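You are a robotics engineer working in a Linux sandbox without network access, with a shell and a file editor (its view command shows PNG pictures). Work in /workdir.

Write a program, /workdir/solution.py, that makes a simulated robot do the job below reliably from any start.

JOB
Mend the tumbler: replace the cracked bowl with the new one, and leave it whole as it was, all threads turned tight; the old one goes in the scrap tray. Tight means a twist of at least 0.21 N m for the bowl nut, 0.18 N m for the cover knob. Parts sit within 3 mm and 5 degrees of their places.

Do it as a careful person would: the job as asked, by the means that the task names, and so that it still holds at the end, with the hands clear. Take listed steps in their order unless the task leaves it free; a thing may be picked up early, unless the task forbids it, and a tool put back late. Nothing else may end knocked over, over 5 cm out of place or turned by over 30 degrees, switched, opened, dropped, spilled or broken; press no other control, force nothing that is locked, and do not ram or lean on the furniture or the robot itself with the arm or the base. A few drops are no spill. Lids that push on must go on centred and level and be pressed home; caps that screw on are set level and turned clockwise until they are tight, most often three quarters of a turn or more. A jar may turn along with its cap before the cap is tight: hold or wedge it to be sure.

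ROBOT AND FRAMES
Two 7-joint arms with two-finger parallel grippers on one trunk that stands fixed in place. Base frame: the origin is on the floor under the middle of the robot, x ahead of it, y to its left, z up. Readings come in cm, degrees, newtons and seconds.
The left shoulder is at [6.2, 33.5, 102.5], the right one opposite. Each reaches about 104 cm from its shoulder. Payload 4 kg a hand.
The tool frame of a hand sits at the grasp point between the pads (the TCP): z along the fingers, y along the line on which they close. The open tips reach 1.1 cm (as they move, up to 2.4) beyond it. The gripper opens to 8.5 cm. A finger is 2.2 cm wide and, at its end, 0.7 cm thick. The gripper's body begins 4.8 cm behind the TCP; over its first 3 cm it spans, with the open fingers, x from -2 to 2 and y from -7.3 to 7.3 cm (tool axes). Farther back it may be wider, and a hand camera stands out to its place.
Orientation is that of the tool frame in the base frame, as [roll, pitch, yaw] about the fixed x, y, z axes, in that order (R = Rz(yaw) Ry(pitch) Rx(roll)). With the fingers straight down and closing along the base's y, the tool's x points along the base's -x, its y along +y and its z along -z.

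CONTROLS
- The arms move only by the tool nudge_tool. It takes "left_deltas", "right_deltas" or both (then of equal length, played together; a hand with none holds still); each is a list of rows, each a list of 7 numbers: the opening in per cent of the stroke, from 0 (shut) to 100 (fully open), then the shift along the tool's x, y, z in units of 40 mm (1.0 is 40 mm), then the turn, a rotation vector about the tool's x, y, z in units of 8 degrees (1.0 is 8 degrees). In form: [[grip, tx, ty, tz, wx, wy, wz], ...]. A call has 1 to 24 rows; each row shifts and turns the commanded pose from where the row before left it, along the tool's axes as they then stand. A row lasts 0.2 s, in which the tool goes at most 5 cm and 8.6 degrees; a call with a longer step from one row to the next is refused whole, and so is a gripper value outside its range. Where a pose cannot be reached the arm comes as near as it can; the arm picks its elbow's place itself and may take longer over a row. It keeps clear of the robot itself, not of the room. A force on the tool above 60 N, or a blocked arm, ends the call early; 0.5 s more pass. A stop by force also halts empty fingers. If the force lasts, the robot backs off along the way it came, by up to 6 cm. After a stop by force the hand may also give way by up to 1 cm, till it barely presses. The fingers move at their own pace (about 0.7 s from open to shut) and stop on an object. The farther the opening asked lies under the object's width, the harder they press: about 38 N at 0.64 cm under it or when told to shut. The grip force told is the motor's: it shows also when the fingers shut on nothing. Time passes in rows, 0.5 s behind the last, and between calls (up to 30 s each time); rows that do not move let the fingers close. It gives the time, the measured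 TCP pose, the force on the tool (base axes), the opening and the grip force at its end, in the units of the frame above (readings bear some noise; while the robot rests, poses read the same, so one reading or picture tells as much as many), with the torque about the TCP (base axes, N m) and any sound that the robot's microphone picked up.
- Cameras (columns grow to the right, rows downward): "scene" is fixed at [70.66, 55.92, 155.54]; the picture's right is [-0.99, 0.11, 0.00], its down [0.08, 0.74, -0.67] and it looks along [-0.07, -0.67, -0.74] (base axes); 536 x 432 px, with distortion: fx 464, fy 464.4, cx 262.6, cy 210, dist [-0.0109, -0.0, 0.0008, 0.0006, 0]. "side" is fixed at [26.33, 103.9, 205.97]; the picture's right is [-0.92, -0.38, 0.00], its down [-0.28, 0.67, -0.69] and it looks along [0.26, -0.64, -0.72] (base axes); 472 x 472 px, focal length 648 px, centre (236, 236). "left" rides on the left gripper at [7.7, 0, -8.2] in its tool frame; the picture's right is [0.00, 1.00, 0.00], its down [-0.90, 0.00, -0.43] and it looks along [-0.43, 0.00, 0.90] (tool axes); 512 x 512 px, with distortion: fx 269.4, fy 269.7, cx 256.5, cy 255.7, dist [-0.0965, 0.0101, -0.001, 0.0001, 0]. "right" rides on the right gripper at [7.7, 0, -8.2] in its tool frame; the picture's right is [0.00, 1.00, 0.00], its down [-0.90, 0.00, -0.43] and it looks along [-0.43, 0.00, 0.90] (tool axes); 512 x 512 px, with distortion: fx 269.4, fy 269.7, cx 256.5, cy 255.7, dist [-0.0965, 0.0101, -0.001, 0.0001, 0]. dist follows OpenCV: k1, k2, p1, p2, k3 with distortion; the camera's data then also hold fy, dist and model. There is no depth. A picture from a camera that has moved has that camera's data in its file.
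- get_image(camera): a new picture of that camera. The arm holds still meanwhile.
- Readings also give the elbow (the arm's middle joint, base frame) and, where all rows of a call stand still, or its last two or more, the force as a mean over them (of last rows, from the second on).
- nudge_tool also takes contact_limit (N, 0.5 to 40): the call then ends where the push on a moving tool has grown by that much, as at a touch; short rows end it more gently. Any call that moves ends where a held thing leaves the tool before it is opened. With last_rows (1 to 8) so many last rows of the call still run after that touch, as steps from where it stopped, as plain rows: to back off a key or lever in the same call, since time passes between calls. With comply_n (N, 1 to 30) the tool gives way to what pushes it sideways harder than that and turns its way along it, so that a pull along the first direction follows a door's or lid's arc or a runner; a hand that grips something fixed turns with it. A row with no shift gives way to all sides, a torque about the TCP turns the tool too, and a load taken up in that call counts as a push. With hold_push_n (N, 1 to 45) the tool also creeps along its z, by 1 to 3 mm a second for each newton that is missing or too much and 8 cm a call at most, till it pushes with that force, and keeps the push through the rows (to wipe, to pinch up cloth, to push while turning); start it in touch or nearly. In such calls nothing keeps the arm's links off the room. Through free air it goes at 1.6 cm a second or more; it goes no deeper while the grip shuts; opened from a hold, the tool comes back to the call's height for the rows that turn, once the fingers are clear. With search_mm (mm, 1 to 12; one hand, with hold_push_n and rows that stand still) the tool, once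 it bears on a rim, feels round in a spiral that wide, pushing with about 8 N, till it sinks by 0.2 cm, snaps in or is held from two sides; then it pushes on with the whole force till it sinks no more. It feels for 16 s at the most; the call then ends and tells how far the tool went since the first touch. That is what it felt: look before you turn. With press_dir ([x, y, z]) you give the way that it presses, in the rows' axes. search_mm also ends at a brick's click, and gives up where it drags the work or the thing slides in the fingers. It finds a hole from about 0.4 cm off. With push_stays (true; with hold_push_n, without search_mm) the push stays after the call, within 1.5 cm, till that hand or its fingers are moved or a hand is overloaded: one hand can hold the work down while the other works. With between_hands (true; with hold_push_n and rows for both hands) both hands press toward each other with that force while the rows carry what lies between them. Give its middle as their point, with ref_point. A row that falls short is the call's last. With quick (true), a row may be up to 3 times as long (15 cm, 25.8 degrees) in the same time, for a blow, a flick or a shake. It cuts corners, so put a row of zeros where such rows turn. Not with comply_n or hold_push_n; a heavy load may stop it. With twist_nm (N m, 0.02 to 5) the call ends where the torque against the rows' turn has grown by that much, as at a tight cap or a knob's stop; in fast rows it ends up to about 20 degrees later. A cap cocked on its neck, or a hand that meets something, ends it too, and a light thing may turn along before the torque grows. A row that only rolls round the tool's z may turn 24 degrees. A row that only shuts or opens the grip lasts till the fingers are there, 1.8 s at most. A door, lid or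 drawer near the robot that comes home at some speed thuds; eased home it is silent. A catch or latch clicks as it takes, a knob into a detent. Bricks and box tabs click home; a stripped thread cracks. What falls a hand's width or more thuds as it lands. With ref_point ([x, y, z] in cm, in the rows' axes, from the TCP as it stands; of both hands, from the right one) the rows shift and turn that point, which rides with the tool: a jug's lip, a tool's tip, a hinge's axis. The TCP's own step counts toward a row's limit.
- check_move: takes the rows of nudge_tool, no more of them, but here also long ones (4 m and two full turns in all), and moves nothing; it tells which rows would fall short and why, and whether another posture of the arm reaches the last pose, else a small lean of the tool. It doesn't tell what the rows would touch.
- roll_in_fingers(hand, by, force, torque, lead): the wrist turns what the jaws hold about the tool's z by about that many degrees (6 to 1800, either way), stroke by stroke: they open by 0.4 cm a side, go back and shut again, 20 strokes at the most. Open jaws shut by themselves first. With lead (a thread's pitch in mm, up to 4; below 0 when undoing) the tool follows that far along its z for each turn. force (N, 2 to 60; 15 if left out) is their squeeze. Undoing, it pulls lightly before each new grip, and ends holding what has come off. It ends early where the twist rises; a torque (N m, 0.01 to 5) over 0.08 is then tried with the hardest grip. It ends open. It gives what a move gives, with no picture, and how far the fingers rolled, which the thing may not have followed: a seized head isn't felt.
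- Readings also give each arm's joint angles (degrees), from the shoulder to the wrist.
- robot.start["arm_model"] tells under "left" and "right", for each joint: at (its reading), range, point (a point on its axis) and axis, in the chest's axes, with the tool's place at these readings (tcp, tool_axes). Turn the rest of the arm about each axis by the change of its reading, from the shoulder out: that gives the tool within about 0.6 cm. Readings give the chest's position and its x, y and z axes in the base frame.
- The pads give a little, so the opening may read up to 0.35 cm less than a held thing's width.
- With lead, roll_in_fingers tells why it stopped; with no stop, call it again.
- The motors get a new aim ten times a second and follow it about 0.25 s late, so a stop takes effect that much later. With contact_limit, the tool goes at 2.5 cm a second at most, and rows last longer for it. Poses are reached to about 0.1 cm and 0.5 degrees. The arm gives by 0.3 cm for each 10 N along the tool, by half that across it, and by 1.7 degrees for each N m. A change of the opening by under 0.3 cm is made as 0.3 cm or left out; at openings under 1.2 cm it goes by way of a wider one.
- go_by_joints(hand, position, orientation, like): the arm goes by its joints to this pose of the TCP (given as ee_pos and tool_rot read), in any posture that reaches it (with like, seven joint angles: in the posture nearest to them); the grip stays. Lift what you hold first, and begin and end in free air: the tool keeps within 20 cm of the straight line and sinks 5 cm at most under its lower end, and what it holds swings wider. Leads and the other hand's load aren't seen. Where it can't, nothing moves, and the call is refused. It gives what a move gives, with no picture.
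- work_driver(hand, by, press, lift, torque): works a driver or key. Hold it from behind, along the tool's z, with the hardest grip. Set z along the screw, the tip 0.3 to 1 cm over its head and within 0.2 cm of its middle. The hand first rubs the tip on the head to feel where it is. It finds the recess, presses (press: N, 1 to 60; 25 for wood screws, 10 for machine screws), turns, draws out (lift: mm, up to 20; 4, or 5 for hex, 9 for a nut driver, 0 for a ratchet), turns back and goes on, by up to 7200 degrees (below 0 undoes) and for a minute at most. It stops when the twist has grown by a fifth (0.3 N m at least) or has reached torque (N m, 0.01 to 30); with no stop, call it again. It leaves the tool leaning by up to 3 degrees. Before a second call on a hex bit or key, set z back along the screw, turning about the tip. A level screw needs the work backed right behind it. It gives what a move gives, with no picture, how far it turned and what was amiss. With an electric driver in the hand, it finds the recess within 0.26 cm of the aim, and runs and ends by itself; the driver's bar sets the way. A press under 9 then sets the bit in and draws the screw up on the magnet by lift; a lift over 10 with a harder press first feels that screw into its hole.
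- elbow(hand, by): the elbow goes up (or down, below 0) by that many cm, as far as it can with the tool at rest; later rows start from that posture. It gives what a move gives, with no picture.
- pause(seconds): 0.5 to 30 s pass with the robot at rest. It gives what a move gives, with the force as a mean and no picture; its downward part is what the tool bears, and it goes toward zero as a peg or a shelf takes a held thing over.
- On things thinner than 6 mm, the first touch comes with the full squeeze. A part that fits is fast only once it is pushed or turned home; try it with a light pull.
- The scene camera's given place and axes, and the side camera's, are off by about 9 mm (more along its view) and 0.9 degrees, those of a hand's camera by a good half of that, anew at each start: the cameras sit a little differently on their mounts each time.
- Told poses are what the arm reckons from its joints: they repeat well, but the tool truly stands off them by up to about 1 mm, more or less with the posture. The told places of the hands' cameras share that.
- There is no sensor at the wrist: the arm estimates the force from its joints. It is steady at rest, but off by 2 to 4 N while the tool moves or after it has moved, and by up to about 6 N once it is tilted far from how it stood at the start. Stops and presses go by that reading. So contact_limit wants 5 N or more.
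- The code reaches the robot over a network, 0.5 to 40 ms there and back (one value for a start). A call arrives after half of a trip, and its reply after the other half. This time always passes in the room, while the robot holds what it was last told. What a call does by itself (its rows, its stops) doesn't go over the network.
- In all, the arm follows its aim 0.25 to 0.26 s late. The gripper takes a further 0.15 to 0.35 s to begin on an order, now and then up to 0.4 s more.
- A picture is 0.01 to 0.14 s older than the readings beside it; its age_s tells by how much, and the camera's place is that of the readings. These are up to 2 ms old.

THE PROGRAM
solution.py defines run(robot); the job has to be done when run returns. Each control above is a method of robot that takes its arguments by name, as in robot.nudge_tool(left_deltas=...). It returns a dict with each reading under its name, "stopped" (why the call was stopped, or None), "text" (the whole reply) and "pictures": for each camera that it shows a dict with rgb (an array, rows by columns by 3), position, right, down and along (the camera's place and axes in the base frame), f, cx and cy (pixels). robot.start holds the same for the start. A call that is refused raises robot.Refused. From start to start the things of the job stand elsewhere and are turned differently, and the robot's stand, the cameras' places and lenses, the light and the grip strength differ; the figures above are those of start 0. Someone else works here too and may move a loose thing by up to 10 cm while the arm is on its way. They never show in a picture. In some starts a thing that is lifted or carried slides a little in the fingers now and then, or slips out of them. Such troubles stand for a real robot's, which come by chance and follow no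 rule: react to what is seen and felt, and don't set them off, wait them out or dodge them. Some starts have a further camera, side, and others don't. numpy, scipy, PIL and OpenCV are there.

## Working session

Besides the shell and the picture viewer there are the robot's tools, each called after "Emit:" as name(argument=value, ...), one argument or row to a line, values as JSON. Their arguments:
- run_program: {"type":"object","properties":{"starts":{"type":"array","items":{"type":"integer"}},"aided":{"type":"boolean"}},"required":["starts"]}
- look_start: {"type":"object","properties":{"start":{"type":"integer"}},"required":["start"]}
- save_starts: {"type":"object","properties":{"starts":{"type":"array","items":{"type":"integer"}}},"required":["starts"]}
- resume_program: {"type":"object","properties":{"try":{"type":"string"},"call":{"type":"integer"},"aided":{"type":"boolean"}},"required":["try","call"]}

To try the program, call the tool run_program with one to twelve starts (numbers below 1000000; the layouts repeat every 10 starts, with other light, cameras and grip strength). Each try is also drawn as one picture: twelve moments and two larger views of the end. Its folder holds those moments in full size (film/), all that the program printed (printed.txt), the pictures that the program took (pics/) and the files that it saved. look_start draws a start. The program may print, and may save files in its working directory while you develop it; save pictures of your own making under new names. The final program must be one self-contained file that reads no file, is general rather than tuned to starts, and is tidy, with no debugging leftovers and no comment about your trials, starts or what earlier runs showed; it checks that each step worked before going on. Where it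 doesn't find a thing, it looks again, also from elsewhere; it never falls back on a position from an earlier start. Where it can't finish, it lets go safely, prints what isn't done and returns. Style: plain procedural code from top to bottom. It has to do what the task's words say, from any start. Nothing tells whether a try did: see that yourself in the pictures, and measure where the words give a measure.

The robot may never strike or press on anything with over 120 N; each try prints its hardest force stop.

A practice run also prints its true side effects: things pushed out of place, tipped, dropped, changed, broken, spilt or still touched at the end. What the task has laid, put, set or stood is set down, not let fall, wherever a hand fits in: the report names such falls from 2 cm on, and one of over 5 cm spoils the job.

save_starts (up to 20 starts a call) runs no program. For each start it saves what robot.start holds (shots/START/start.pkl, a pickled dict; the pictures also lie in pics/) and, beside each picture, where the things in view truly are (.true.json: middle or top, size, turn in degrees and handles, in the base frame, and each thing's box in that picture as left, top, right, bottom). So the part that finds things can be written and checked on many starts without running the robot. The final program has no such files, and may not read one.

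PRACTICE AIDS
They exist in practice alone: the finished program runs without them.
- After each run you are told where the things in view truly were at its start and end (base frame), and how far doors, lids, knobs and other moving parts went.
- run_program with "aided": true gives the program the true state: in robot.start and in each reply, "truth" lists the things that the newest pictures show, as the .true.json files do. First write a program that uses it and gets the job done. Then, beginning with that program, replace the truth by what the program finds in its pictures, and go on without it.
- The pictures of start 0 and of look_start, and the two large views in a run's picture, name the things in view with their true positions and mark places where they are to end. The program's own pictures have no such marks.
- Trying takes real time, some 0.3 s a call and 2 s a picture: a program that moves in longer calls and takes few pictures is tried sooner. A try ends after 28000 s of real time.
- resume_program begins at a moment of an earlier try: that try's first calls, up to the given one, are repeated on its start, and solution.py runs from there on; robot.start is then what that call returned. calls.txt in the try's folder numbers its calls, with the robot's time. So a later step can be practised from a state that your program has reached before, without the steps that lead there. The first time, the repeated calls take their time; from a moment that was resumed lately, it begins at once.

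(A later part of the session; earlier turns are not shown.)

```bash
cd /workdir && ls dev && wc -l dev/p*.py && cat dev/build.sh && cat dev/p1_head.py dev/p2_vision.py
```

```text
bak1
bak2
bak3
base.py
build.sh
e1.py
e2.py
e3.py
e4.py
e5.py
e6.py
e7.py
e8.py
ed.py
hooks.py
kin.py
lg.py
mkres.py
mont.py
names.py
off.py
p1_head.py
p2_vision.py
p3_motion.py
p4_task.py
show.py
t1.py
t10.py
t11.py
t12.py
t13.py
t14.py
t15.py
t16.py
t17.py
t18.py
t19.py
t2.py
t3.py
t4.py
t5.py
t6.py
t7.py
t8.py
t9.py
tw.py
vis.py
x_carry.py
x_drop.py
x_resume.py
x_strip.py
  115 dev/p1_head.py
  359 dev/p2_vision.py
  509 dev/p3_motion.py
  302 dev/p4_task.py
 1285 total
#!/bin/bash
# build.sh [dev] [extra]
cd /workdir
cat dev/p1_head.py dev/p2_vision.py dev/p3_motion.py dev/p4_task.py > solution.py
if [ "$1" = dev ]; then cat dev/hooks.py $2 >> solution.py; fi
python3 -m py_compile solution.py && wc -l solution.py
"""Mend the tumbler with the right hand: strip it, swap the bowl, and build it up again.

Lengths are in cm and angles in degrees. The place of a part is the middle of its underside.
"""
from itertools import chain
from types import SimpleNamespace

import cv2
import numpy as np
from scipy.optimize import least_squares
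from scipy.spatial.transform import Rotation

UP = np.array([0.0, 0.0, 1.0])

# The arm: its wrist must stay between ARM_FOLDED and ARM_SPAN from the shoulder.
SHOULDER = np.array([6.2, -33.5, 102.5])
ARM_FOLDED, ARM_SPAN = 27.5, 72.5
HAND_LENGTH = 31.0
FINGERTIP = 2.3
OPEN, AJAR, SHUT = 55, 45, 20
EXACTLY = 0.13
# Balls that enclose the open hand, its camera and the camera's sight of the fingertips:
# x, y, z in the tool frame, and radius.
FINGER_BALLS = np.array([[0, 2.7, 1.2, 1.1], [0, 3.1, -0.7, 1.2], [0, 4.2, -2.7, 1.5], [0, 4.7, -5, 1.8],
                         [0, 5.3, -7.4, 1.8], [0, 2, -4, 2.1]])
HAND_BALLS = np.vstack([FINGER_BALLS, FINGER_BALLS * [1, -1, 1, 1],
                        [[0, 0, -7, 2.6], [0, 0, -10.5, 4.2], [0, 0, -14.5, 4.5], [0, 0, -19, 5.5], [0, 0, -27, 5.5],
                         [-4, 0, -10, 2.5], [6, 2.5, -14, 3], [6, -2.5, -14, 3], [8.5, 0, -8.5, 2.8],
                         [3.8, 0, -4.2, 1.3], [1.9, 0, -1.6, 1.2]]])
# The tilts of the hand that takes a part to tip it over, that lays it down tipped, and that reaches into a bowl.
TIP_FROM, TIP_TO, BOWL_TILT = -12, 65, 18

# Where the right hand stands to see the whole bench and where it rests (point, tilt, joint angles),
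# and where the left one waits and watches the tray (point, orientation).
SURVEY = np.array([42.0, -27.0, 124.0]), 40, [10, -20, 0, 99, 0, 60, 0]
REST = np.array([60.0, -27.0, 112.0]), 20, [7, 20, 0, 80, 0, 60, 0]
WATCH = np.array([38.0, 36.0, 114.0]), [180, 32, 145]

# The bench and the tumbler. Heights other than the table's own count from the table.
TABLE_HEIGHT = 74.0
BOARD_TOP = 0.9
TRAY_SIDE, TRAY_FLOOR, TRAY_TOP = 21.0, 0.4, 2.6
BASE_RADIUS, ROD_TOP = 7.0, 20.6
CARD_BEHIND = 19.0
THREAD_LENGTH = 0.48
THREAD_PITCH = 0.075
STROKE = 300.0

# rings: circles to look for (radius, height on the camera's side, height on the far side);
# seat: height of its place on the tumbler; grip: height of the pads on it; tilt: lean of the
# hand that takes it; headroom: how high it is carried over the rod; twist: the least twist at
# which it is tight, in N m.
BOWL = dict(rings=[(7.8, 7.0, 7.0), (7.1, 7.0, 7.0), (1.55, 5.65, 5.65), (0.45, 5.65, 5.65)],
            height=7.0, seat=9.5, grip=4.5, tilt=25, headroom=2.2)
SMALL = dict(grip=1.15, tilt=0, headroom=1.1)
PARTS = {
    'base': dict(rings=[(5.6, 9.5, 9.5)], seat=0.0, colour='grey'),
    'old bowl': dict(BOWL, colour='grey'),
    'new bowl': dict(BOWL, colour='blue'),
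    'washer': dict(SMALL, rings=[(1.48, 0.9, 0.9), (0.52, 0.9, 0.9)], height=0.9, seat=15.1, colour='grey'),
    'nut': dict(SMALL, rings=[(1.47, 1.38, 1.38), (0.45, 1.38, 1.38)], height=1.4, seat=16.0, colour='brass',
                twist=0.21),
    'hub of the nut': dict(rings=[(0.45, 1.38, 1.38)]),
    'cover': dict(rings=[(7.8, 0.85, 0.85), (0.33, 3.6, 3.6)], height=3.6, seat=15.9, grip=3.7, tilt=8,
                  headroom=1.1, colour='grey'),
    'knob': dict(SMALL, rings=[(1.48, 0.4, 1.6), (1.48, 1.6, 1.6)], lobes=0.114, height=1.75, seat=19.5,
                 colour='grey', twist=0.18),
}
ASSEMBLY = ['new bowl', 'washer', 'nut', 'cover', 'knob']

# A pose is a place, the lean of the part's axis towards x and y, and the turn of its lobes.
# These say how far a fit may take each of the six from its guess.
AT_KNOWN_HEIGHT = np.array([5, 5, 0.002, 0.0002, 0.0002, 1])
AT_ANY_HEIGHT = np.array([5, 5, 2, 0.0002, 0.0002, 1])
AT_ANY_LEAN = np.array([5, 5, 2, 0.3, 0.3, 1])

# The part of the bench that is mapped.
CELL = 0.2
BENCH = np.stack(np.meshgrid(np.arange(38, 104, CELL), np.arange(-92, 46, CELL), indexing='ij'), -1)

job = SimpleNamespace()


class Setback(Exception):
    """A step went wrong and has to be begun again."""


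def radius(name):
    return PARTS[name]['rings'][0][0]


def is_small(name):
    return radius(name) < 2


def whereabouts():
    """The places of all the parts whose places are known."""
    return {**{name: job.axis + PARTS[name]['seat'] * UP for name in job.stack[1:]}, **job.places}


def bowl_round(place):
    """The name of the bowl that this place lies in, or None."""
    return next((name for name, bowl in whereabouts().items()
                 if 'bowl' in name and 2 < apart(place, bowl) < 6 and abs(place[2] - bowl[2] - 1) < 2.5), None)


def at_height(point, z):
    return np.array([point[0], point[1], z])


def apart(a, b):
    """Level distance between points."""
    return np.linalg.norm(a[..., :2] - b[..., :2], axis=-1)


# ---------------------------------------------------------------- pictures

def view_of(picture):
    return dict(rgb=cv2.GaussianBlur(picture['rgb'].astype(np.float32), (0, 0), 0.7),
                at=np.array(picture['position'], float),
                axes=np.column_stack([picture['right'], picture['down'], picture['along']]),
                focal=np.array([picture['f'], picture.get('fy', picture['f'])]),
                centre=np.array([picture['cx'], picture['cy']]),
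                dist=picture.get('dist', np.zeros(5)))


def mounted(view, mount):
    """The view of the right hand's camera, if that sits on the hand as mount says."""
    tcp, tool, _ = view['hand']
    return dict(view, at=tcp + tool @ mount[:3], axes=tool @ Rotation.from_rotvec(mount[3:]).as_matrix())


def look(camera='right'):
    view = view_of(job.robot.get_image(camera=camera)['pictures'][camera])
    if camera == 'right':
        view = mounted(dict(view, hand=(*tool_pose(), job.reading['right_width'])), job.mount)
    return view


def project(view, points):
    local = (points - view['at']) @ view['axes']
    depth = np.maximum(local[..., 2], 1e-3)
    x, y = local[..., 0] / depth, local[..., 1] / depth
    k1, k2, p1, p2, k3 = view['dist']
    r2 = np.minimum(x * x + y * y, 4.0)
    gain = 1 + r2 * (k1 + r2 * (k2 + r2 * k3))
    bent = np.stack([x * gain + 2 * p1 * x * y + p2 * (r2 + 2 * x * x),
                     y * gain + p1 * (r2 + 2 * y * y) + 2 * p2 * x * y], -1)
    return bent * view['focal'] + view['centre']


def sample(view, pixels):
    """Colours at a table of pixel positions."""
    return cv2.remap(view['rgb'], pixels.astype(np.float32), None, cv2.INTER_LINEAR,
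                     borderMode=cv2.BORDER_REPLICATE)


def in_sight(view, points):
    """Which points lie inside the picture and are not hidden by the camera's own gripper."""
    pixels = project(view, points)
    seen = np.all((pixels > 3) & (pixels < np.array(view['rgb'].shape[1::-1]) - 4), -1)
    if 'hand' in view:
        tcp, tool, width = view['hand']
        eye = (view['at'] - tcp) @ tool
        rays = (points - view['at']) @ tool
        for x, end in ((2.0, -2.0), (1.1, 2.4), (0.0, 2.4), (-1.1, 2.4), (-2.0, -2.0)):
            share = (x - eye[0]) / np.minimum(rays[..., 0], -1e-6)
            out = np.abs(eye[1] + share * rays[..., 1]) - width / 2
            z = eye[2] + share * rays[..., 2]
            finger = (z < end) & (out > -0.1) & (out < 1.2 + 0.9 * (2.4 - z))
            seen &= (share > 1) | ~(finger | (z < -3.2))
    return seen


def colour_map(view, z):
    """Masks by colour of the bench as it would look from above if all of it stood at height z."""
    points = np.dstack([BENCH, np.full(BENCH.shape[:2], z)])
    seen = in_sight(view, points)
    smooth = cv2.GaussianBlur(sample(view, project(view, points)), (0, 0), 0.7)
    red, green, blue = np.moveaxis(np.log(smooth + 12), -1, 0)
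    warmth, greenness = red - blue, green - (red + blue) / 2
    muted = np.abs(warmth - 0.03) < 0.3
    masks = dict(green=muted & (greenness > 0.07), grey=muted & (greenness <= 0.07), blue=warmth < -0.45,
                 red=(red - green > 0.55) & (green - blue < 0.35), brass=(warmth > 0.33) & (red - green < 0.4))
    return dict({colour: mask & seen for colour, mask in masks.items()},
                warmth=warmth, greenness=greenness, picture=smooth, seen=seen)


def mean_within(values, region, weights=1.0):
    """For each point of the bench, the mean of the values in this region round it."""
    return cv2.filter2D(values.astype(np.float32), -1, (weights * region / region.sum()).astype(np.float32),
                        borderType=cv2.BORDER_CONSTANT)


def circles(view, name, lowest, highest):
    """Places between two heights where the picture has circles of the part's size and colour, best first.

    On the map of the lowest height, a part that stands higher only looks larger.
    """
    rim, eye = PARTS[name]['rings'][0][2], view['at']
    plane = lowest + rim
    colours = colour_map(view, plane)
    down, across = np.gradient(colours['picture'], axis=(0, 1))
    edges = np.sum((down + 1j * across) ** 2, -1) / (np.sum(down ** 2 + across ** 2, -1) + 20) * colours['seen']
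    step = CELL / max(radius(name), 3) * 1.3
    scales = np.exp(np.arange(0, max(np.log((eye[2] - plane) / max(eye[2] - highest - rim, 9)), 0) + step / 2, step))
    scores = []
    for scale in scales:
        steps = CELL / scale * np.arange(-int(scale * radius(name) / CELL) - 3, int(scale * radius(name) / CELL) + 4)
        spokes = steps[:, None] + 1j * steps
        rings = np.any([np.abs(np.abs(spokes) - size) < 0.14 for size, _, far in PARTS[name]['rings'] if far == rim], 0)
        roundness = sum(mean_within(part(edges), rings, part(np.exp(2j * np.angle(spokes)))) for part in (np.real, np.imag))
        scores.append(roundness * mean_within(colours[PARTS[name]['colour']], np.abs(spokes) < radius(name)))
    score, scale = np.max(scores, 0), scales[np.argmax(scores, 0)]
    found = []
    while len(found) < 6 and score.max() > 0.12:
        cell = np.unravel_index(np.argmax(score), score.shape)
        found.append(eye + (at_height(BENCH[cell], plane) - eye) / scale[cell] - rim * UP)
        score[apart(BENCH, BENCH[cell]) < 2] = 0
    return found


def bars(view, name):
    """Poses of a small part that may lie on its side: short bars of its colour with green all round."""
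    colours = colour_map(view, job.table + 2)
    own = colours[PARTS[name]['colour']]
    steps = CELL * np.arange(-16, 17)
    out = np.hypot(steps[:, None], steps)
    surround = (out > 2.3) & (out < 3.2)
    score = mean_within(own, out < 1.6) - 2 * mean_within(own, surround)
    score *= mean_within(colours['green'], surround) > 0.55
    while score.max() > 0.24:
        cell = np.unravel_index(np.argmax(score), score.shape)
        points = BENCH[own & (apart(BENCH, BENCH[cell]) < 2.1)]
        across = np.linalg.eigh(np.cov(points.T))[1][:, 0]
        yield np.r_[points.mean(0), job.table + BOARD_TOP * (job.board[cell] > -1.5), np.pi / 2 * across, 0]
        score[apart(BENCH, BENCH[cell]) < 3] = 0


def distance_inside(mask):
    return CELL * cv2.distanceTransform(mask.astype(np.uint8), cv2.DIST_L2, 5)


def find_board(colours):
    """For each point of the bench, how far it lies inside the parts board: the greenest large field."""
    plain = colours['green'] & (colours['warmth'] < np.median(colours['warmth'][colours['green']]) + 0.12)
    count, labels = cv2.connectedComponents((distance_inside(plain) > 1.5).astype(np.uint8))
    fields = [labels == label for label in range(1, count) if 150 < CELL ** 2 * np.sum(labels == label) < 900]
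    board = np.zeros(plain.shape, np.uint8)
    if fields:
        field = max(fields, key=lambda mask: colours['greenness'][mask].mean())
        middle, sides, turn = cv2.minAreaRect(cv2.findNonZero(field.astype(np.uint8)))
        corners = cv2.boxPoints((middle, tuple(side + 2 * 2.5 / CELL for side in sides), turn))
        cv2.fillConvexPoly(board, np.round(corners).astype(np.int32), 1)
    return distance_inside(board) - distance_inside(1 - board)


def find_tray(view):
    """The middle of the red tray's floor, or None. What hides a part of the tray counts neither way."""
    masks = colour_map(view, job.table + TRAY_TOP - 0.5)
    steps = CELL * np.arange(-75, 76)
    x, y = np.meshgrid(steps, steps, indexing='ij')
    best, place = 0.3, None
    for turn in np.radians(np.arange(0, 90, 6)):
        out = np.maximum(np.abs(x * np.cos(turn) + y * np.sin(turn)), np.abs(y * np.cos(turn) - x * np.sin(turn)))
        score = mean_within(1.0 * masks['red'] - masks['green'], out < TRAY_SIDE / 2)
        if score.max() > best:
            best = score.max()
            place = at_height(BENCH[np.unravel_index(np.argmax(score), score.shape)], job.table + TRAY_FLOOR)
    return place


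# ---------------------------------------------------------------- fitting a part's circles to a picture

def upright(place):
    return np.r_[place, 0.0, 0.0, 0.0]


def axes_of(pose):
    return Rotation.from_rotvec([-pose[4], pose[3], 0]).as_matrix()


def lean_of(pose):
    return np.degrees(np.hypot(*pose[3:5]))


def ring_points(view, name, pose):
    """Points round each circle of the part as this view shows it."""
    frame = axes_of(pose)
    eye = (view['at'] - pose[:3]) @ frame
    rings = []
    for size, near, far in PARTS[name]['rings']:
        angle = np.linspace(0, 2 * np.pi, int(45 * np.sqrt(size)), endpoint=False)
        spokes = np.column_stack([np.cos(angle), np.sin(angle)])
        length = size + PARTS[name].get('lobes', 0) * np.cos(6 * angle - pose[5])
        height = far + (near - far) * np.clip((spokes @ eye[:2] - size) * 2 + 0.5, 0, 1)
        rings.append(pose[:3] + np.column_stack([spokes * length[:, None], height]) @ frame.T)
    return rings


def outline(view, name, pose):
    """The points of the part's circles, their outward directions in the picture, and which are in sight."""
    rings = ring_points(view, name, pose)
    along = np.vstack([project(view, np.roll(ring, -1, 0)) - project(view, np.roll(ring, 1, 0)) for ring in rings])
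    normals = np.column_stack([-along[:, 1], along[:, 0]]) / (np.linalg.norm(along, axis=1)[:, None] + 1e-9)
    points = np.vstack(rings)
    return points, normals, in_sight(view, points)


def contrast(view, pixels, step):
    return np.linalg.norm(sample(view, pixels + step) - sample(view, pixels - step), axis=-1)


def edge_likeness(view, pixels, normals):
    """Near 1 where the picture has an edge that lies across the normal."""
    across, along = contrast(view, pixels, normals), contrast(view, pixels, normals[:, ::-1] * [1, -1])
    return (across - along) / (across + along + 5)


def support(view, name, pose):
    """How much of the part's outline the picture bears out, from 0 to 1."""
    points, normals, seen = outline(view, name, pose)
    likeness = edge_likeness(view, project(view, points)[None], normals)[0]
    return np.sum(seen & (likeness > 0.3)) / max(seen.sum(), 0.4 * len(seen))


def scan(view, name, pose, span):
    """The pose, shifted by up to span each way, whose outline best meets the edges in the picture."""
    step = 1.2 * np.linalg.norm(view['at'] - pose[:3]) / view['focal'][0]
    steps = np.linspace(-span, span, 2 * min(int(span / step), 25) + 3)
    shifts = np.stack(np.meshgrid(steps, steps, [0.0]), -1).reshape(-1, 3)
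    best, found = -np.inf, pose
    for phase in np.arange(6) * np.pi / 3 if 'lobes' in PARTS[name] else [0.0]:
        points, normals, seen = outline(view, name, np.r_[pose[:5], phase])
        score = edge_likeness(view, project(view, points + shifts[:, None]), normals) @ seen
        if score.max() > best:
            best, found = score.max(), np.r_[pose[:3] + shifts[np.argmax(score)], pose[3:5], phase]
    return found


def nearest_edges(view, name, pose, reach):
    """The strongest edge within reach pixels of each outline point: its pixel, normal and weight."""
    points, normals, seen = outline(view, name, pose)
    steps = np.arange(-reach - 0.5, reach + 0.6, 0.5)
    pixels = project(view, points)
    slope = contrast(view, pixels[:, None] + steps[:, None] * normals[:, None], 0.7 * normals[:, None])
    peak = np.argmax(slope[:, 1:-1], 1) + 1
    before, top, after = (slope[np.arange(len(peak)), peak + k] for k in (-1, 0, 1))
    offset = steps[peak] + 0.25 * np.clip((before - after) / np.minimum(before - 2 * top + after, -1e-6), -1, 1)
    edges = pixels + offset[:, None] * normals
    crisp = (top >= np.maximum(before, after)) & (edge_likeness(view, edges[None], normals)[0] > 0.25)
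    return edges, normals, (seen & crisp) * top / (top + 8)


def misfit(view, name, pose, edges, bloom=0.0):
    pixels, normals, weights = edges
    points = np.vstack(ring_points(view, name, pose))
    return weights * (np.sum((project(view, points) - pixels) * normals, 1) + bloom)


def fit(views, name, guesses, leeway, reaches=(3, 1.5)):
    """The one pose that best suits the edges in all the views, given a guess for each view."""
    first = pose = guesses[0]
    for reach in reaches:
        edges = [nearest_edges(view, name, guess, reach) for view, guess in zip(views, guesses)]
        pose = least_squares(
            lambda p: np.concatenate([misfit(v, name, p, e) for v, e in zip(views, edges)]
                                     + [0.3 * (p - first) / leeway]),
            pose, loss='cauchy', f_scale=reach / 4, x_scale=np.minimum(leeway, 1), max_nfev=25).x
        guesses = [pose] * len(views)
    return pose


def match(view, name, guess, span, leeway=AT_KNOWN_HEIGHT, least=0.55):
    """The pose of the part if the view shows it within span of this pose, else None."""
    pose = fit([view], name, [scan(view, name, guess, span)], leeway)
    return pose if support(view, name, pose) > least else None


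def leanings(view, name, pose):
    """For a large part, the poses that the view suggests if it may lean far from this one, whichever way."""
    for lean in () if is_small(name) else ([0, 0], [0.45, 0], [-0.45, 0], [0, 0.45], [0, -0.45]):
        guess = np.r_[pose[:3], pose[3:5] + lean, 0]
        guess[:3] += PARTS[name]['rings'][0][2] * (axes_of(pose) - axes_of(guess))[:, 2]
        yield fit([view], name, [guess], AT_ANY_LEAN, reaches=(30, 20, 10, 5, 3, 1.5))


def mistaken(view, name, pose):
    """Whether what was taken for this part is something else.

    That may be a picture on the instruction card, a bowl for the cover, or another part's middle for a small part.
    """
    if pose[0] > job.axis[0] + CARD_BEHIND:
        return True
    ray = pose[:3] + PARTS[name]['rings'][0][2] * UP - view['at']
    for part, place in whereabouts().items():
        middle = place + PARTS[part]['rings'][-1][2] * UP
        aside = np.linalg.norm(np.cross(middle - view['at'], ray / np.linalg.norm(ray)))
        if part != name and is_small(name) and aside < 1.5:
            return True
        if name == 'cover' and part == 'old bowl' and aside < 4:
            return match(view, part, upright(place), 1.0, AT_ANY_HEIGHT, least=0.69) is not None
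    return False


def best_of(views, name, poses, least):
    """Of these poses, the first that the views bear out clearly, or else the best that they bear out enough."""
    found = None
    for pose in poses:
        borne = 0 if pose is None else min(support(view, name, pose) for view in views)
        if borne > least:
            least, found = borne, pose
        if borne > 0.9:
            break
    return found


def freedom(name):
    return AT_ANY_HEIGHT if is_small(name) else AT_ANY_LEAN


def sight(view, name, expected, lowest, highest):
    """The pose of the part: where it is expected, or else anywhere in the view between these heights."""
    def poses():
        guesses = [upright(place) for place in circles(view, name, lowest, highest)]
        for guess in guesses:
            yield match(view, name, guess, 0.5, AT_ANY_HEIGHT, least=0.68)
        for guess in guesses[:4] if lowest < highest else []:
            yield from leanings(view, name, guess)

    def credible(pose):
        return pose is not None and lowest - 2 < pose[2] < highest + 2 and not mistaken(view, name, pose)

    near = match(view, name, upright(expected), 1.5 if is_small(name) else 0.7, AT_ANY_HEIGHT)
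    borne = support(view, name, near) if credible(near) else 0
    better = None if borne > 0.8 else best_of([view], name, filter(credible, poses()), least=max(0.68, borne + 0.1))
    return next(filter(credible, chain([better, near], bars(view, name) if is_small(name) else [])), None)


def shows_hole(view, pose):
    """Whether the knob, seen from above, has its dark hole uppermost."""
    spokes = np.array([[np.cos(angle), np.sin(angle), 0] for angle in np.arange(12) * np.pi / 6])
    middle, rim = (np.median(sample(view, project(view, pose[:3] + 1.8 * UP + size * spokes)[None])) for size in (0.12, 0.5))
    return middle < 0.6 * rim


def shows_hub(views, pose):
    """Whether the nut has its underside uppermost, where a hub stands proud of the rim."""
    return fit(views, 'hub of the nut', [pose] * len(views), AT_ANY_HEIGHT)[2] > pose[2] + 0.08


def triangulate(above, aslant, name, seen):
    """The pose of a part that was seen from above, with its height and lean from a second view, or None."""
    def confirmed(first):
        second = match(aslant, name, first, 1.0)
        return None if second is None else fit([above, aslant], name, [first, second], freedom(name))

    return best_of([above, aslant], name, map(confirmed, chain([seen], leanings(above, name, seen))), least=0.5)


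def calibrate(views, place):
    """Where the camera truly sits on the hand, and where the cover is, from views of it all round."""
    told = np.r_[job.mount, place, 0.3]
    leeway = np.array([0.5, 0.5, 0.8, 0.009, 0.009, 0.009, 5, 5, 0.02, 0.3])
    values = told
    for reach in (30, 12, 4, 2):
        edges = [nearest_edges(mounted(view, values[:6]), 'cover', upright(values[6:9]), reach) for view in views]
        values = least_squares(
            lambda p: np.concatenate([misfit(mounted(v, p[:6]), 'cover', upright(p[6:9]), e, bloom=p[9])
                                      for v, e in zip(views, edges)] + [0.3 * (p - told) / leeway]),
            values, loss='cauchy', f_scale=max(0.5, reach / 8), x_scale=np.minimum(leeway, 1), max_nfev=40).x
    return values[:6], values[6:9]
```

```bash
cd /workdir && cat dev/p3_motion.py
```

```text
# ---------------------------------------------------------------- moving the hand

def orientation(angles):
    return Rotation.from_euler('xyz', angles, degrees=True).as_matrix()


def tool_pose():
    return np.array(job.reading['right_ee_pos'], float), orientation(job.reading['right_tool_rot'])


def bearing(point):
    return np.degrees(np.arctan2(point[1] - SHOULDER[1], point[0] - SHOULDER[0]))


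def facing(point, tilt=0.0, turn=0.0):
    """Tool axes for work at this point: fingers down, leaning out by tilt, the camera on the far side."""
    return orientation([180, -tilt, bearing(point) + turn])


def wrist_distance(tcp, tool):
    return np.linalg.norm(tcp - HAND_LENGTH * tool[:, 2] - SHOULDER)


def spare_reach(tcp, tool):
    return ARM_SPAN - wrist_distance(tcp, tool)


def rows_between(start, old, point, tool, pace):
    """Steps (shift and turn, in the tool's axes) along the straight line from one pose to another."""
    turn = Rotation.from_matrix(old.T @ tool).as_rotvec(degrees=True)
    count = max(1, int(np.ceil(max(np.linalg.norm(point - start) / pace, np.linalg.norm(turn) / 8))))
    return [np.r_[(point - start) / count @ old @ Rotation.from_rotvec(turn * i / count, degrees=True).as_matrix(),
                  turn / count] for i in range(count)]


def as_deltas(steps, opening):
    return [[opening, *(step / [4, 4, 4, 8, 8, 8]).tolist()] for step in steps]


def play(steps, **limits):
    """Runs the steps and tells whether they ran to their end. A part that leaves the fingers is a setback."""
    for first in range(0, len(steps), 24):
        rows = steps[first:first + 24]
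        job.reading = job.robot.nudge_tool(right_deltas=as_deltas(rows, job.opening), **limits)
        tcp, tool = job.aim
        for row in rows:
            tcp, tool = tcp + tool @ row[:3], tool @ Rotation.from_rotvec(row[3:], degrees=True).as_matrix()
        job.aim = tool_pose() if job.reading['stopped'] else (tcp, tool)
        if job.held and job.reading['right_width'] < 0.8 * job.held_width:
            job.fallen, job.held = job.held, None
            job.lost_at = at_height(tool_pose()[0], job.table)
            raise Setback(f'the {job.fallen} slipped out of the fingers')
        if job.reading['stopped']:
            return False
    return True


def set_opening(opening):
    if opening != job.opening:
        job.opening = opening
        play([np.zeros(6)])


def move(point, tool, pace=3.0, **limits):
    """Rows count from the pose last commanded, which is kept in job.aim."""
    return play(rows_between(*job.aim, point, tool, pace), **limits)


def is_near(pose, point, tool, within):
    return (np.linalg.norm(pose[0] - point) < within
            and Rotation.from_matrix(pose[1].T @ tool).magnitude() < within / 8)


def go(point, tool, within=0.5):
    """Moves through free air, and corrects till the hand is that near."""
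    for _ in range(4):
        if not is_near(job.aim, point, tool, 0.02) and not move(point, tool):
            raise Setback('the hand met something on its way')
        if is_near(tool_pose(), point, tool, within):
            return
        job.aim = tool_pose()
    if not is_near(tool_pose(), point, tool, within + 0.3):
        raise Setback('the arm fell short of its aim')


def along(point, axis, z):
    """The point at this height on the line through a point along an axis."""
    return point + axis * (z - point[2]) / axis[2]


def feel_to(z, pace=0.25, force=6, axis=UP):
    """Moves the TCP gently up or down to this height. Tells whether it got there without a touch."""
    tcp, tool = job.aim
    return move(along(tcp, axis, z), tool, pace, contact_limit=force) and abs(tool_pose()[0][2] - z) < 0.35


def turn_towards(direction, point):
    """How many degrees this direction lies anticlockwise of the one from the shoulder to the point."""
    return (np.degrees(np.arctan2(direction[1], direction[0])) - bearing(point) + 180) % 360 - 180


def hand_turn():
    """How many degrees the hand stands anticlockwise of its middle position."""
    tcp, tool = job.aim
    return turn_towards(tool[:, 0], tcp)


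def roll_to(turn, follow_thread=False, **limits):
    """Rolls the upright hand to this turn, rising or sinking with the thread if asked to."""
    angle = hand_turn() - turn
    count = max(1, int(np.ceil(abs(angle) / 23.5)))
    sink = follow_thread * THREAD_PITCH * angle / 360
    return play([np.array([0, 0, sink, 0, 0, angle]) / count] * count, **limits)


def cruise_height(over_tumbler):
    """The height of the TCP at which the hand and its load clear the tumbler, or else the things on the bench.

    A part that has slipped may have come to rest on top of them.
    """
    if job.held:
        hang = PARTS[job.held]['headroom'] - (tool_pose()[1] @ job.hold)[2]
    else:
        hang = FINGERTIP + 1.3 + (PARTS[job.fallen]['height'] if job.fallen else 0)
    return job.table + hang + (ROD_TOP if over_tumbler else BOARD_TOP + BOWL['height'] + 0.5)


def by_tumbler(points):
    return apart(points, job.axis) < 17


def travel(point, tool, within=0.5):
    """Takes the hand to this point, or as near above it as is safe, passing over whatever stands between."""
    start, old = job.aim
    safe = cruise_height(by_tumbler(start))
    if start[2] < safe - 0.3 and not by_tumbler(start):
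        go(at_height(start, safe), old)
    elif start[2] < safe - 0.3 and not feel_to(safe, pace=0.5, force=12):
        let_down()
        raise Setback('the hand caught on something as it rose')
    if abs(turn_towards(tool[:, 0], point) - hand_turn()) > 100:
        roll_to(0)
        old = job.aim[1]
    start, high = job.aim[0], cruise_height(True)
    end = at_height(point, max(point[2], cruise_height(by_tumbler(point))))
    shares = np.linspace(0, 1, 50)
    crossing = shares[by_tumbler(start + shares[:, None] * (end - start))]
    turn = Rotation.from_matrix(old.T @ tool).as_rotvec()
    for share in crossing[[0, -1]] if len(crossing) else []:
        via = start + share * (end - start)
        if via[2] < high - 0.3:
            axes = old @ Rotation.from_rotvec(share * turn).as_matrix()
            via[2] = high
            while spare_reach(via, axes) < 0:
                via -= 0.01 * at_height(via - SHOULDER, 0)
            go(via, axes, within=1.0)
    go(end, tool, within)


def cell_of(points):
    cells = np.round((points[..., :2] - BENCH[0, 0]) / CELL).astype(int)
    return tuple(np.clip(cells, 0, np.array(BENCH.shape[:2]) - 1).T)


def gaps(tcp, tool, name):
    """For each ball of the open hand, its gap to the things that stand about, other than this part."""
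    balls = tcp + HAND_BALLS[:, :3] @ tool.T
    things = [(job.axis, BASE_RADIUS, BOWL['seat']), (job.axis, 1.6, ROD_TOP), *job.obstacles,
              *((place, max(size, 1.6), top) for other, place in whereabouts().items() if other != name
                for size, _, top in PARTS[other]['rings'])]
    places, sizes, heights = (np.array(column)[:, None] for column in zip(*things))
    beside, over = apart(balls, places) - sizes, balls[:, 2] - places[..., 2] - heights
    if tcp[2] - FINGERTIP < job.table + BOARD_TOP:
        beside = np.vstack([beside, -job.board[cell_of(balls)]])
        over = np.vstack([over, balls[:, 2] - job.table - BOARD_TOP])
    return np.hypot(np.maximum(beside, 0), np.maximum(over, 0)).min(0) - HAND_BALLS[:, 3]


def grasp_point(name, place, tool, axis=UP):
    """Where the TCP stands when the pads are on the part and their corners clear of what it lies on."""
    return place + max(PARTS[name]['grip'], 0.2 + np.abs(axis @ tool) @ [1.1, 0, 0.9]) * axis - 1.4 * tool[:, 2]


def grip_on(name, pose, tilt, turn=0.0):
    """How the hand takes the part at this tilt and turn: it goes in a straight line from start to tcp."""
    frame = axes_of(pose) if lean_of(pose) < 80 else np.eye(3)
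    tool = frame @ facing(pose, tilt, turn)
    tcp = grasp_point(name, pose[:3], tool, frame[:, 2])
    way = -tool[:, 2] if is_small(name) and not bowl_round(pose) else frame[:, 2]
    start = along(tcp, way, tcp[2] + 4 if is_small(name) else max(tcp[2], cruise_height(by_tumbler(tcp))))
    return SimpleNamespace(place=pose[:3], tilt=tilt, turn=turn, tool=tool, tcp=tcp, way=way, start=start,
                           room=np.minimum(gaps(tcp, tool, name), gaps(start, tool, name)))


def best_grip(name, pose, turns=range(-135, 136, 15)):
    """The grip with which the hand best gets at the part; an unusual one only where that is needed."""
    if is_small(name) and bowl_round(pose):
        turn = turn_towards(pose[:3] - whereabouts()[bowl_round(pose)], pose)
        return grip_on(name, pose, BOWL_TILT, np.clip(turn, -160, 160))
    usual = PARTS[name]['tilt'] if lean_of(pose) < 80 else TIP_FROM

    def merit(grip):
        reach = spare_reach(at_height(grip.start, max(grip.start[2], cruise_height(by_tumbler(grip.start)))), grip.tool)
        return (3 * min(reach, 0) + np.minimum(grip.room - 0.1, 0).sum() + 0.15 * min(grip.room.min(), 1)
                - 0.03 * abs(grip.tilt - usual) - 0.0005 * abs(grip.turn))

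    return max((grip_on(name, pose, PARTS[name]['tilt'] + more, turn)
                for more in (-24, -12, 0, 12, 24, 36) for turn in turns), key=merit)


def in_the_way(name, pose):
    """The large loose part, if there is one, that leaves the hand no room to take this small one."""
    near = {apart(place, pose): other for other, place in job.places.items() if not is_small(other)}
    if is_small(name) and near and 7 < min(near) < 16 and (job.obstacles or best_grip(name, pose).room.min() < -0.1):
        return near[min(near)]
    return None


def come_near(grip):
    """Takes the hand to the start of this grip."""
    travel(grip.start, grip.tool)
    if job.aim[0][2] > grip.start[2] + 0.1:
        feel_to(grip.start[2], pace=0.5)


def other_side():
    """The turn of the hand for looking: it changes with each new attempt at a step."""
    return (0, 40, -40, 80, -80)[job.attempt % 5]


def look_down(point, tilt=0, height=0.0):
    """A view with the camera right above this point, from as low as is safe or from this height."""
    for lean in range(tilt, 46, 5):
        tool = facing(point, lean, other_side())
        tcp = point - tool @ job.mount[:3]
        tcp[2] = max(height, cruise_height(by_tumbler(tcp) or by_tumbler(point)))
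        if spare_reach(tcp, tool) > 0:
            break
    travel(tcp, tool)
    return look()


# ---------------------------------------------------------------- looking round

def swing_to(point, tilt, joints):
    """Goes by the joints, which also puts the arm back in a good posture."""
    job.reading = job.robot.go_by_joints(hand='right', position=point.tolist(), orientation=[180, -tilt, 0], like=joints)
    job.aim = tool_pose()


def withdraw():
    """Takes the empty hand up and back to where it rests; by the joints, if the arm is cramped."""
    set_opening(OPEN)
    try:
        travel(REST[0], orientation([180, -REST[1], 0]))
    except Setback:
        if tool_pose()[0][2] < cruise_height(by_tumbler(tool_pose()[0])) - 1:
            raise
        swing_to(*REST)


def survey():
    """A view of the whole bench. The hand must be high and clear."""
    swing_to(SURVEY[0] + [0, other_side() / 10, 0], *SURVEY[1:])
    view = look()
    swing_to(*REST)
    return view


def bench_levels():
    return job.table, job.table + BOARD_TOP


def map_bench():
    """Notes where the new bowl, the tray and the board are, and how much bare room lies round each point."""
    withdraw()
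    view = survey()
    if job.board is None or 'new bowl' in job.places:
        seen = sight(view, 'new bowl', job.places.get('new bowl', job.axis), *bench_levels())
        if seen is not None:
            job.places['new bowl'] = at_height(seen, job.table + BOARD_TOP)
    job.tray = find_tray(view)
    colours = colour_map(view, job.table + BOARD_TOP)
    if job.board is None:
        job.board = find_board(colours)
    behind_bowl = distance_inside(~colours['blue']) < 0.8
    bare = colours['green'] | behind_bowl | (np.abs(job.board) < 1.8)
    if 'cover' in job.places:
        bare |= apart(BENCH, job.places['cover']) < radius('cover') + 1
    job.room = distance_inside(cv2.medianBlur(bare.astype(np.uint8), 5))


def free_spot(name, taken=(), tilts=None):
    """The best place on the bench to lay this part, away from the taken places (each with its radius).

    The hand has room there at each of these tilts.
    """
    size = radius(name)
    tilts = tilts or sorted({PARTS[name]['tilt'], job.tilt if job.held else PARTS[name]['tilt']})
    taken = [*taken, *(obstacle[:2] for obstacle in job.obstacles),
             *((place, radius(other)) for other, place in job.places.items() if other != name)]
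    level = np.maximum(job.board - min(size, 3.0) - 1, -job.board - size - 0.5)
    best, spot = -np.inf, None
    for cell in map(tuple, 5 * np.argwhere(np.minimum(job.room - size, level)[::5, ::5] > 0)):
        place = at_height(BENCH[cell], job.table + BOARD_TOP * (job.board[cell] > 0))
        tools = [facing(place, tilt) for tilt in tilts]
        tcp = grasp_point(name, place, tools[0])
        reach = spare_reach(tcp + 10 * UP, tools[0])
        if reach < 0 or wrist_distance(tcp + 10 * UP, tools[-1]) < ARM_FOLDED:
            continue
        margin = min(job.room[cell] - size, level[cell], apart(place, job.axis) - 17,
                     job.room[cell_of(tcp + tools[0] @ job.mount[:3])] - 2,
                     *(gaps(grasp_point(name, place, tool), tool, name).min() for tool in tools),
                     *(apart(place, other) - max(size, 4) - other_size for other, other_size in taken))
        merit = (min(margin, 1.5) + 0.3 * min(margin, 3) + 0.08 * min(reach, 11) + 0.15 * min(job.room[cell], 9)
                 + 0.5 * (job.board[cell] > 0) - 0.015 * apart(place, job.axis))
        if margin > 0 and merit > best:
            best, spot = merit, place
    if spot is None:
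        raise Setback(f'there is no room to lay the {name} down')
    return spot


def choose_spot(name):
    """Where this part goes when it comes off. While a part is missing, the old bowl may hold it and stays near."""
    if name == 'old bowl' and {'nut', 'washer'} <= whereabouts().keys():
        if job.tray is None:
            raise Setback('the scrap tray is not to be seen')
        return job.tray
    if name == 'knob' and 'cover' in job.stack and 'old bowl' in job.stack:
        return free_spot(name, [(free_spot('cover'), radius('cover') + 1)])
    return free_spot(name)


def examine(name, place):
    """The pose of the part if it lies about here, from close views; the hand is then ready to take it."""
    for _ in range(3):
        above = look_down(place, PARTS[name]['tilt'])
        seen = sight(above, name, place, job.table, job.table + ROD_TOP)
        if seen is None:
            return None
        place = seen[:3] if seen[2] > job.table + 2 else at_height(seen, np.clip(seen[2], *bench_levels()))
        if apart(seen, above['at']) < 1.5:
            break
    else:
        return None
    rough = np.r_[place, seen[3:]]
    if lean_of(seen) > 80 or in_the_way(name, rough):
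        return rough
    upside_down = name == 'knob' and shows_hole(above, seen)
    if not (is_small(name) and bowl_round(seen)):
        come_near(best_grip(name, rough))
        aslant = look()
        seen = triangulate(above, aslant, name, seen)
        if seen is None:
            return None
        if name == 'nut' and min(abs(seen[2] - level) for level in bench_levels()) > 0.15:
            upside_down = shows_hub([above, aslant], seen)
    return np.r_[seen[:3] + 0.25 * UP, np.pi, 0, 0] if upside_down else seen


def locate(name):
    """The pose of a part that is off the rod. Looks where it was last known to be, and then all over the bench."""
    set_opening(OPEN)
    last = job.places.get(name, job.lost_at)
    pose = examine(name, last)
    stands = [np.array([x, y, job.table]) for x in (60, 74) for y in (-62, -40, -18, 6)]
    for stand in [last, *sorted(stands, key=lambda point: apart(point, last))]:
        if pose is None:
            view = look_down(stand - [7, 0, 0], tilt=25, height=job.table + 26)
            seen = sight(view, name, last, job.table, job.table + ROD_TOP)
            pose = None if seen is None else examine(name, seen[:3])
    if pose is None:
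        raise Setback(f'the {name} is nowhere to be seen')
    if name in job.places:
        job.places[name] = pose[:3]
    return pose


def find_rod():
    """Looks down on the tumbler and notes where it stands. Gives the view, and its top large part if that shows."""
    set_opening(OPEN)
    marker = [part for part in job.stack if not is_small(part)][-1]
    level = job.table + PARTS[marker]['seat']
    for _ in range(3):
        above = look_down(job.axis)
        seen = sight(above, marker, at_height(job.axis, level), level, level)
        if seen is None or abs(seen[2] - level) > 1:
            return above, None
        shift = apart(seen, job.axis)
        if marker == 'base' or shift > 0.25:
            job.axis = at_height(seen, job.table)
        if shift < 1:
            break
    return above, marker


def on_rod(name):
    """The pose of the part if it is on the rod, else None. A large part would hide the one below it."""
    above, showing = find_rod()
    seat = job.table + PARTS[name]['seat']
    seen = match(above, name, upright(at_height(job.axis, seat)), 0.5, AT_ANY_HEIGHT)
    if seen is None or not (is_small(name) or showing in (name, None)):
        return None
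    travel(job.axis, facing(job.axis, PARTS[name]['tilt'] if job.fallen else 0, other_side()))
    pose = triangulate(above, look(), name, seen)
    return pose if pose is not None and pose[2] > seat - 0.4 and lean_of(pose) < 4.5 else None


# ---------------------------------------------------------------- taking, carrying and laying down

def shut_on(name, opening=SHUT):
    set_opening(opening)
    if not (2.6 if opening else 0.5) < job.reading['right_width'] < 3.4:
        set_opening(OPEN)
        raise Setback(f'the fingers did not close on the {name}')


def reach_round(name, grip):
    """Brings the open fingers down round the part. Where they meet something, they keep away from it next time."""
    if apart(job.aim[0], grip.start) > 2 or Rotation.from_matrix(grip.tool.T @ job.aim[1]).magnitude() > 0.3:
        come_near(grip)
    set_opening(AJAR if is_small(name) and bowl_round(grip.place) else OPEN)
    go(along(grip.tcp, grip.way, job.aim[0][2]), grip.tool, within=EXACTLY)
    feel_to(grip.tcp[2], pace=0.45, force=7, axis=grip.way)
    if tool_pose()[0][2] > grip.tcp[2] + 0.4:
        job.obstacles += [(tool_pose()[0] + grip.tool @ [0, side, FINGERTIP], 0.3, 0) for side in (-2.7, 2.7)]
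        raise Setback(f'the fingers met something above the {name}')
    job.tilt = grip.tilt


def take_hold(name, place):
    """Notes that the fingers now hold the part, which has this place."""
    tcp, tool = tool_pose()
    job.held, job.hold = name, (place - tcp) @ tool * [1, 0, 1]
    job.held_width, job.fallen, job.obstacles = job.reading['right_width'], None, []
    job.places.pop(name, None)
    job.stack = [part for part in job.stack if part != name]


def take(name, grip, opening=SHUT):
    """Takes a loose part into the hand; a small one comes out by the way that the hand went in."""
    reach_round(name, grip)
    shut_on(name, opening)
    take_hold(name, grip.place)
    if is_small(name) and grip.way[2] < 0.99:
        feel_to(grip.start[2], pace=0.5, force=12, axis=grip.way)


def held_place():
    tcp, tool = tool_pose()
    return tcp + tool @ job.hold


def seen_hold():
    """The place of the held part in the tool's axes, as the camera sees it; far off if it does not."""
    tcp, tool = tool_pose()
    leeway = AT_KNOWN_HEIGHT if is_small(job.held) else AT_ANY_LEAN
    pose = match(look(), job.held, upright(held_place()), 0.5, leeway)
    return np.full(3, 99.0) if pose is None else (pose[:3] - tcp) @ tool


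def carry_to(point, within=0.5):
    """Carries the held part to above this point, keeping it upright."""
    tool = facing(point, job.tilt)
    travel(point - tool @ job.hold, tool, within)


def lower_onto(level, beyond=0.7):
    """Lowers the held part till it bears on something. Gives how far above the expected level that is."""
    above = np.inf
    while True:
        before = above
        feel_to(tool_pose()[0][2] + level - beyond - held_place()[2])
        above = held_place()[2] - level
        if above < 0.45 or before - above < 0.3:
            return above


def let_go():
    job.held = None
    set_opening(OPEN)


def let_down():
    """Lowers what the hand holds onto whatever is under it, and lets go."""
    job.aim = tool_pose()
    if job.held:
        lower_onto(job.table)
        job.fallen, job.lost_at = job.held, held_place()
    let_go()


def lay_down():
    """Sets the held part down at its spot on the bench."""
    name = job.held
    carry_to(job.spot)
    if name == 'old bowl':
        tray = find_tray(look('left'))
        if tray is not None and apart(tray, job.spot) > 3.5:
            job.spot = job.tray = tray
            carry_to(job.spot)
    feel_to(tool_pose()[0][2] + job.spot[2] + 1.5 - held_place()[2], pace=0.5)
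    if lower_onto(job.spot[2], beyond=BOARD_TOP + 0.7) > 1.5:
        raise Setback(f'something lies where the {name} was to go')
    job.places[name] = at_height(job.spot, np.clip(held_place()[2], job.table, job.table + BOARD_TOP))
    let_go()
```

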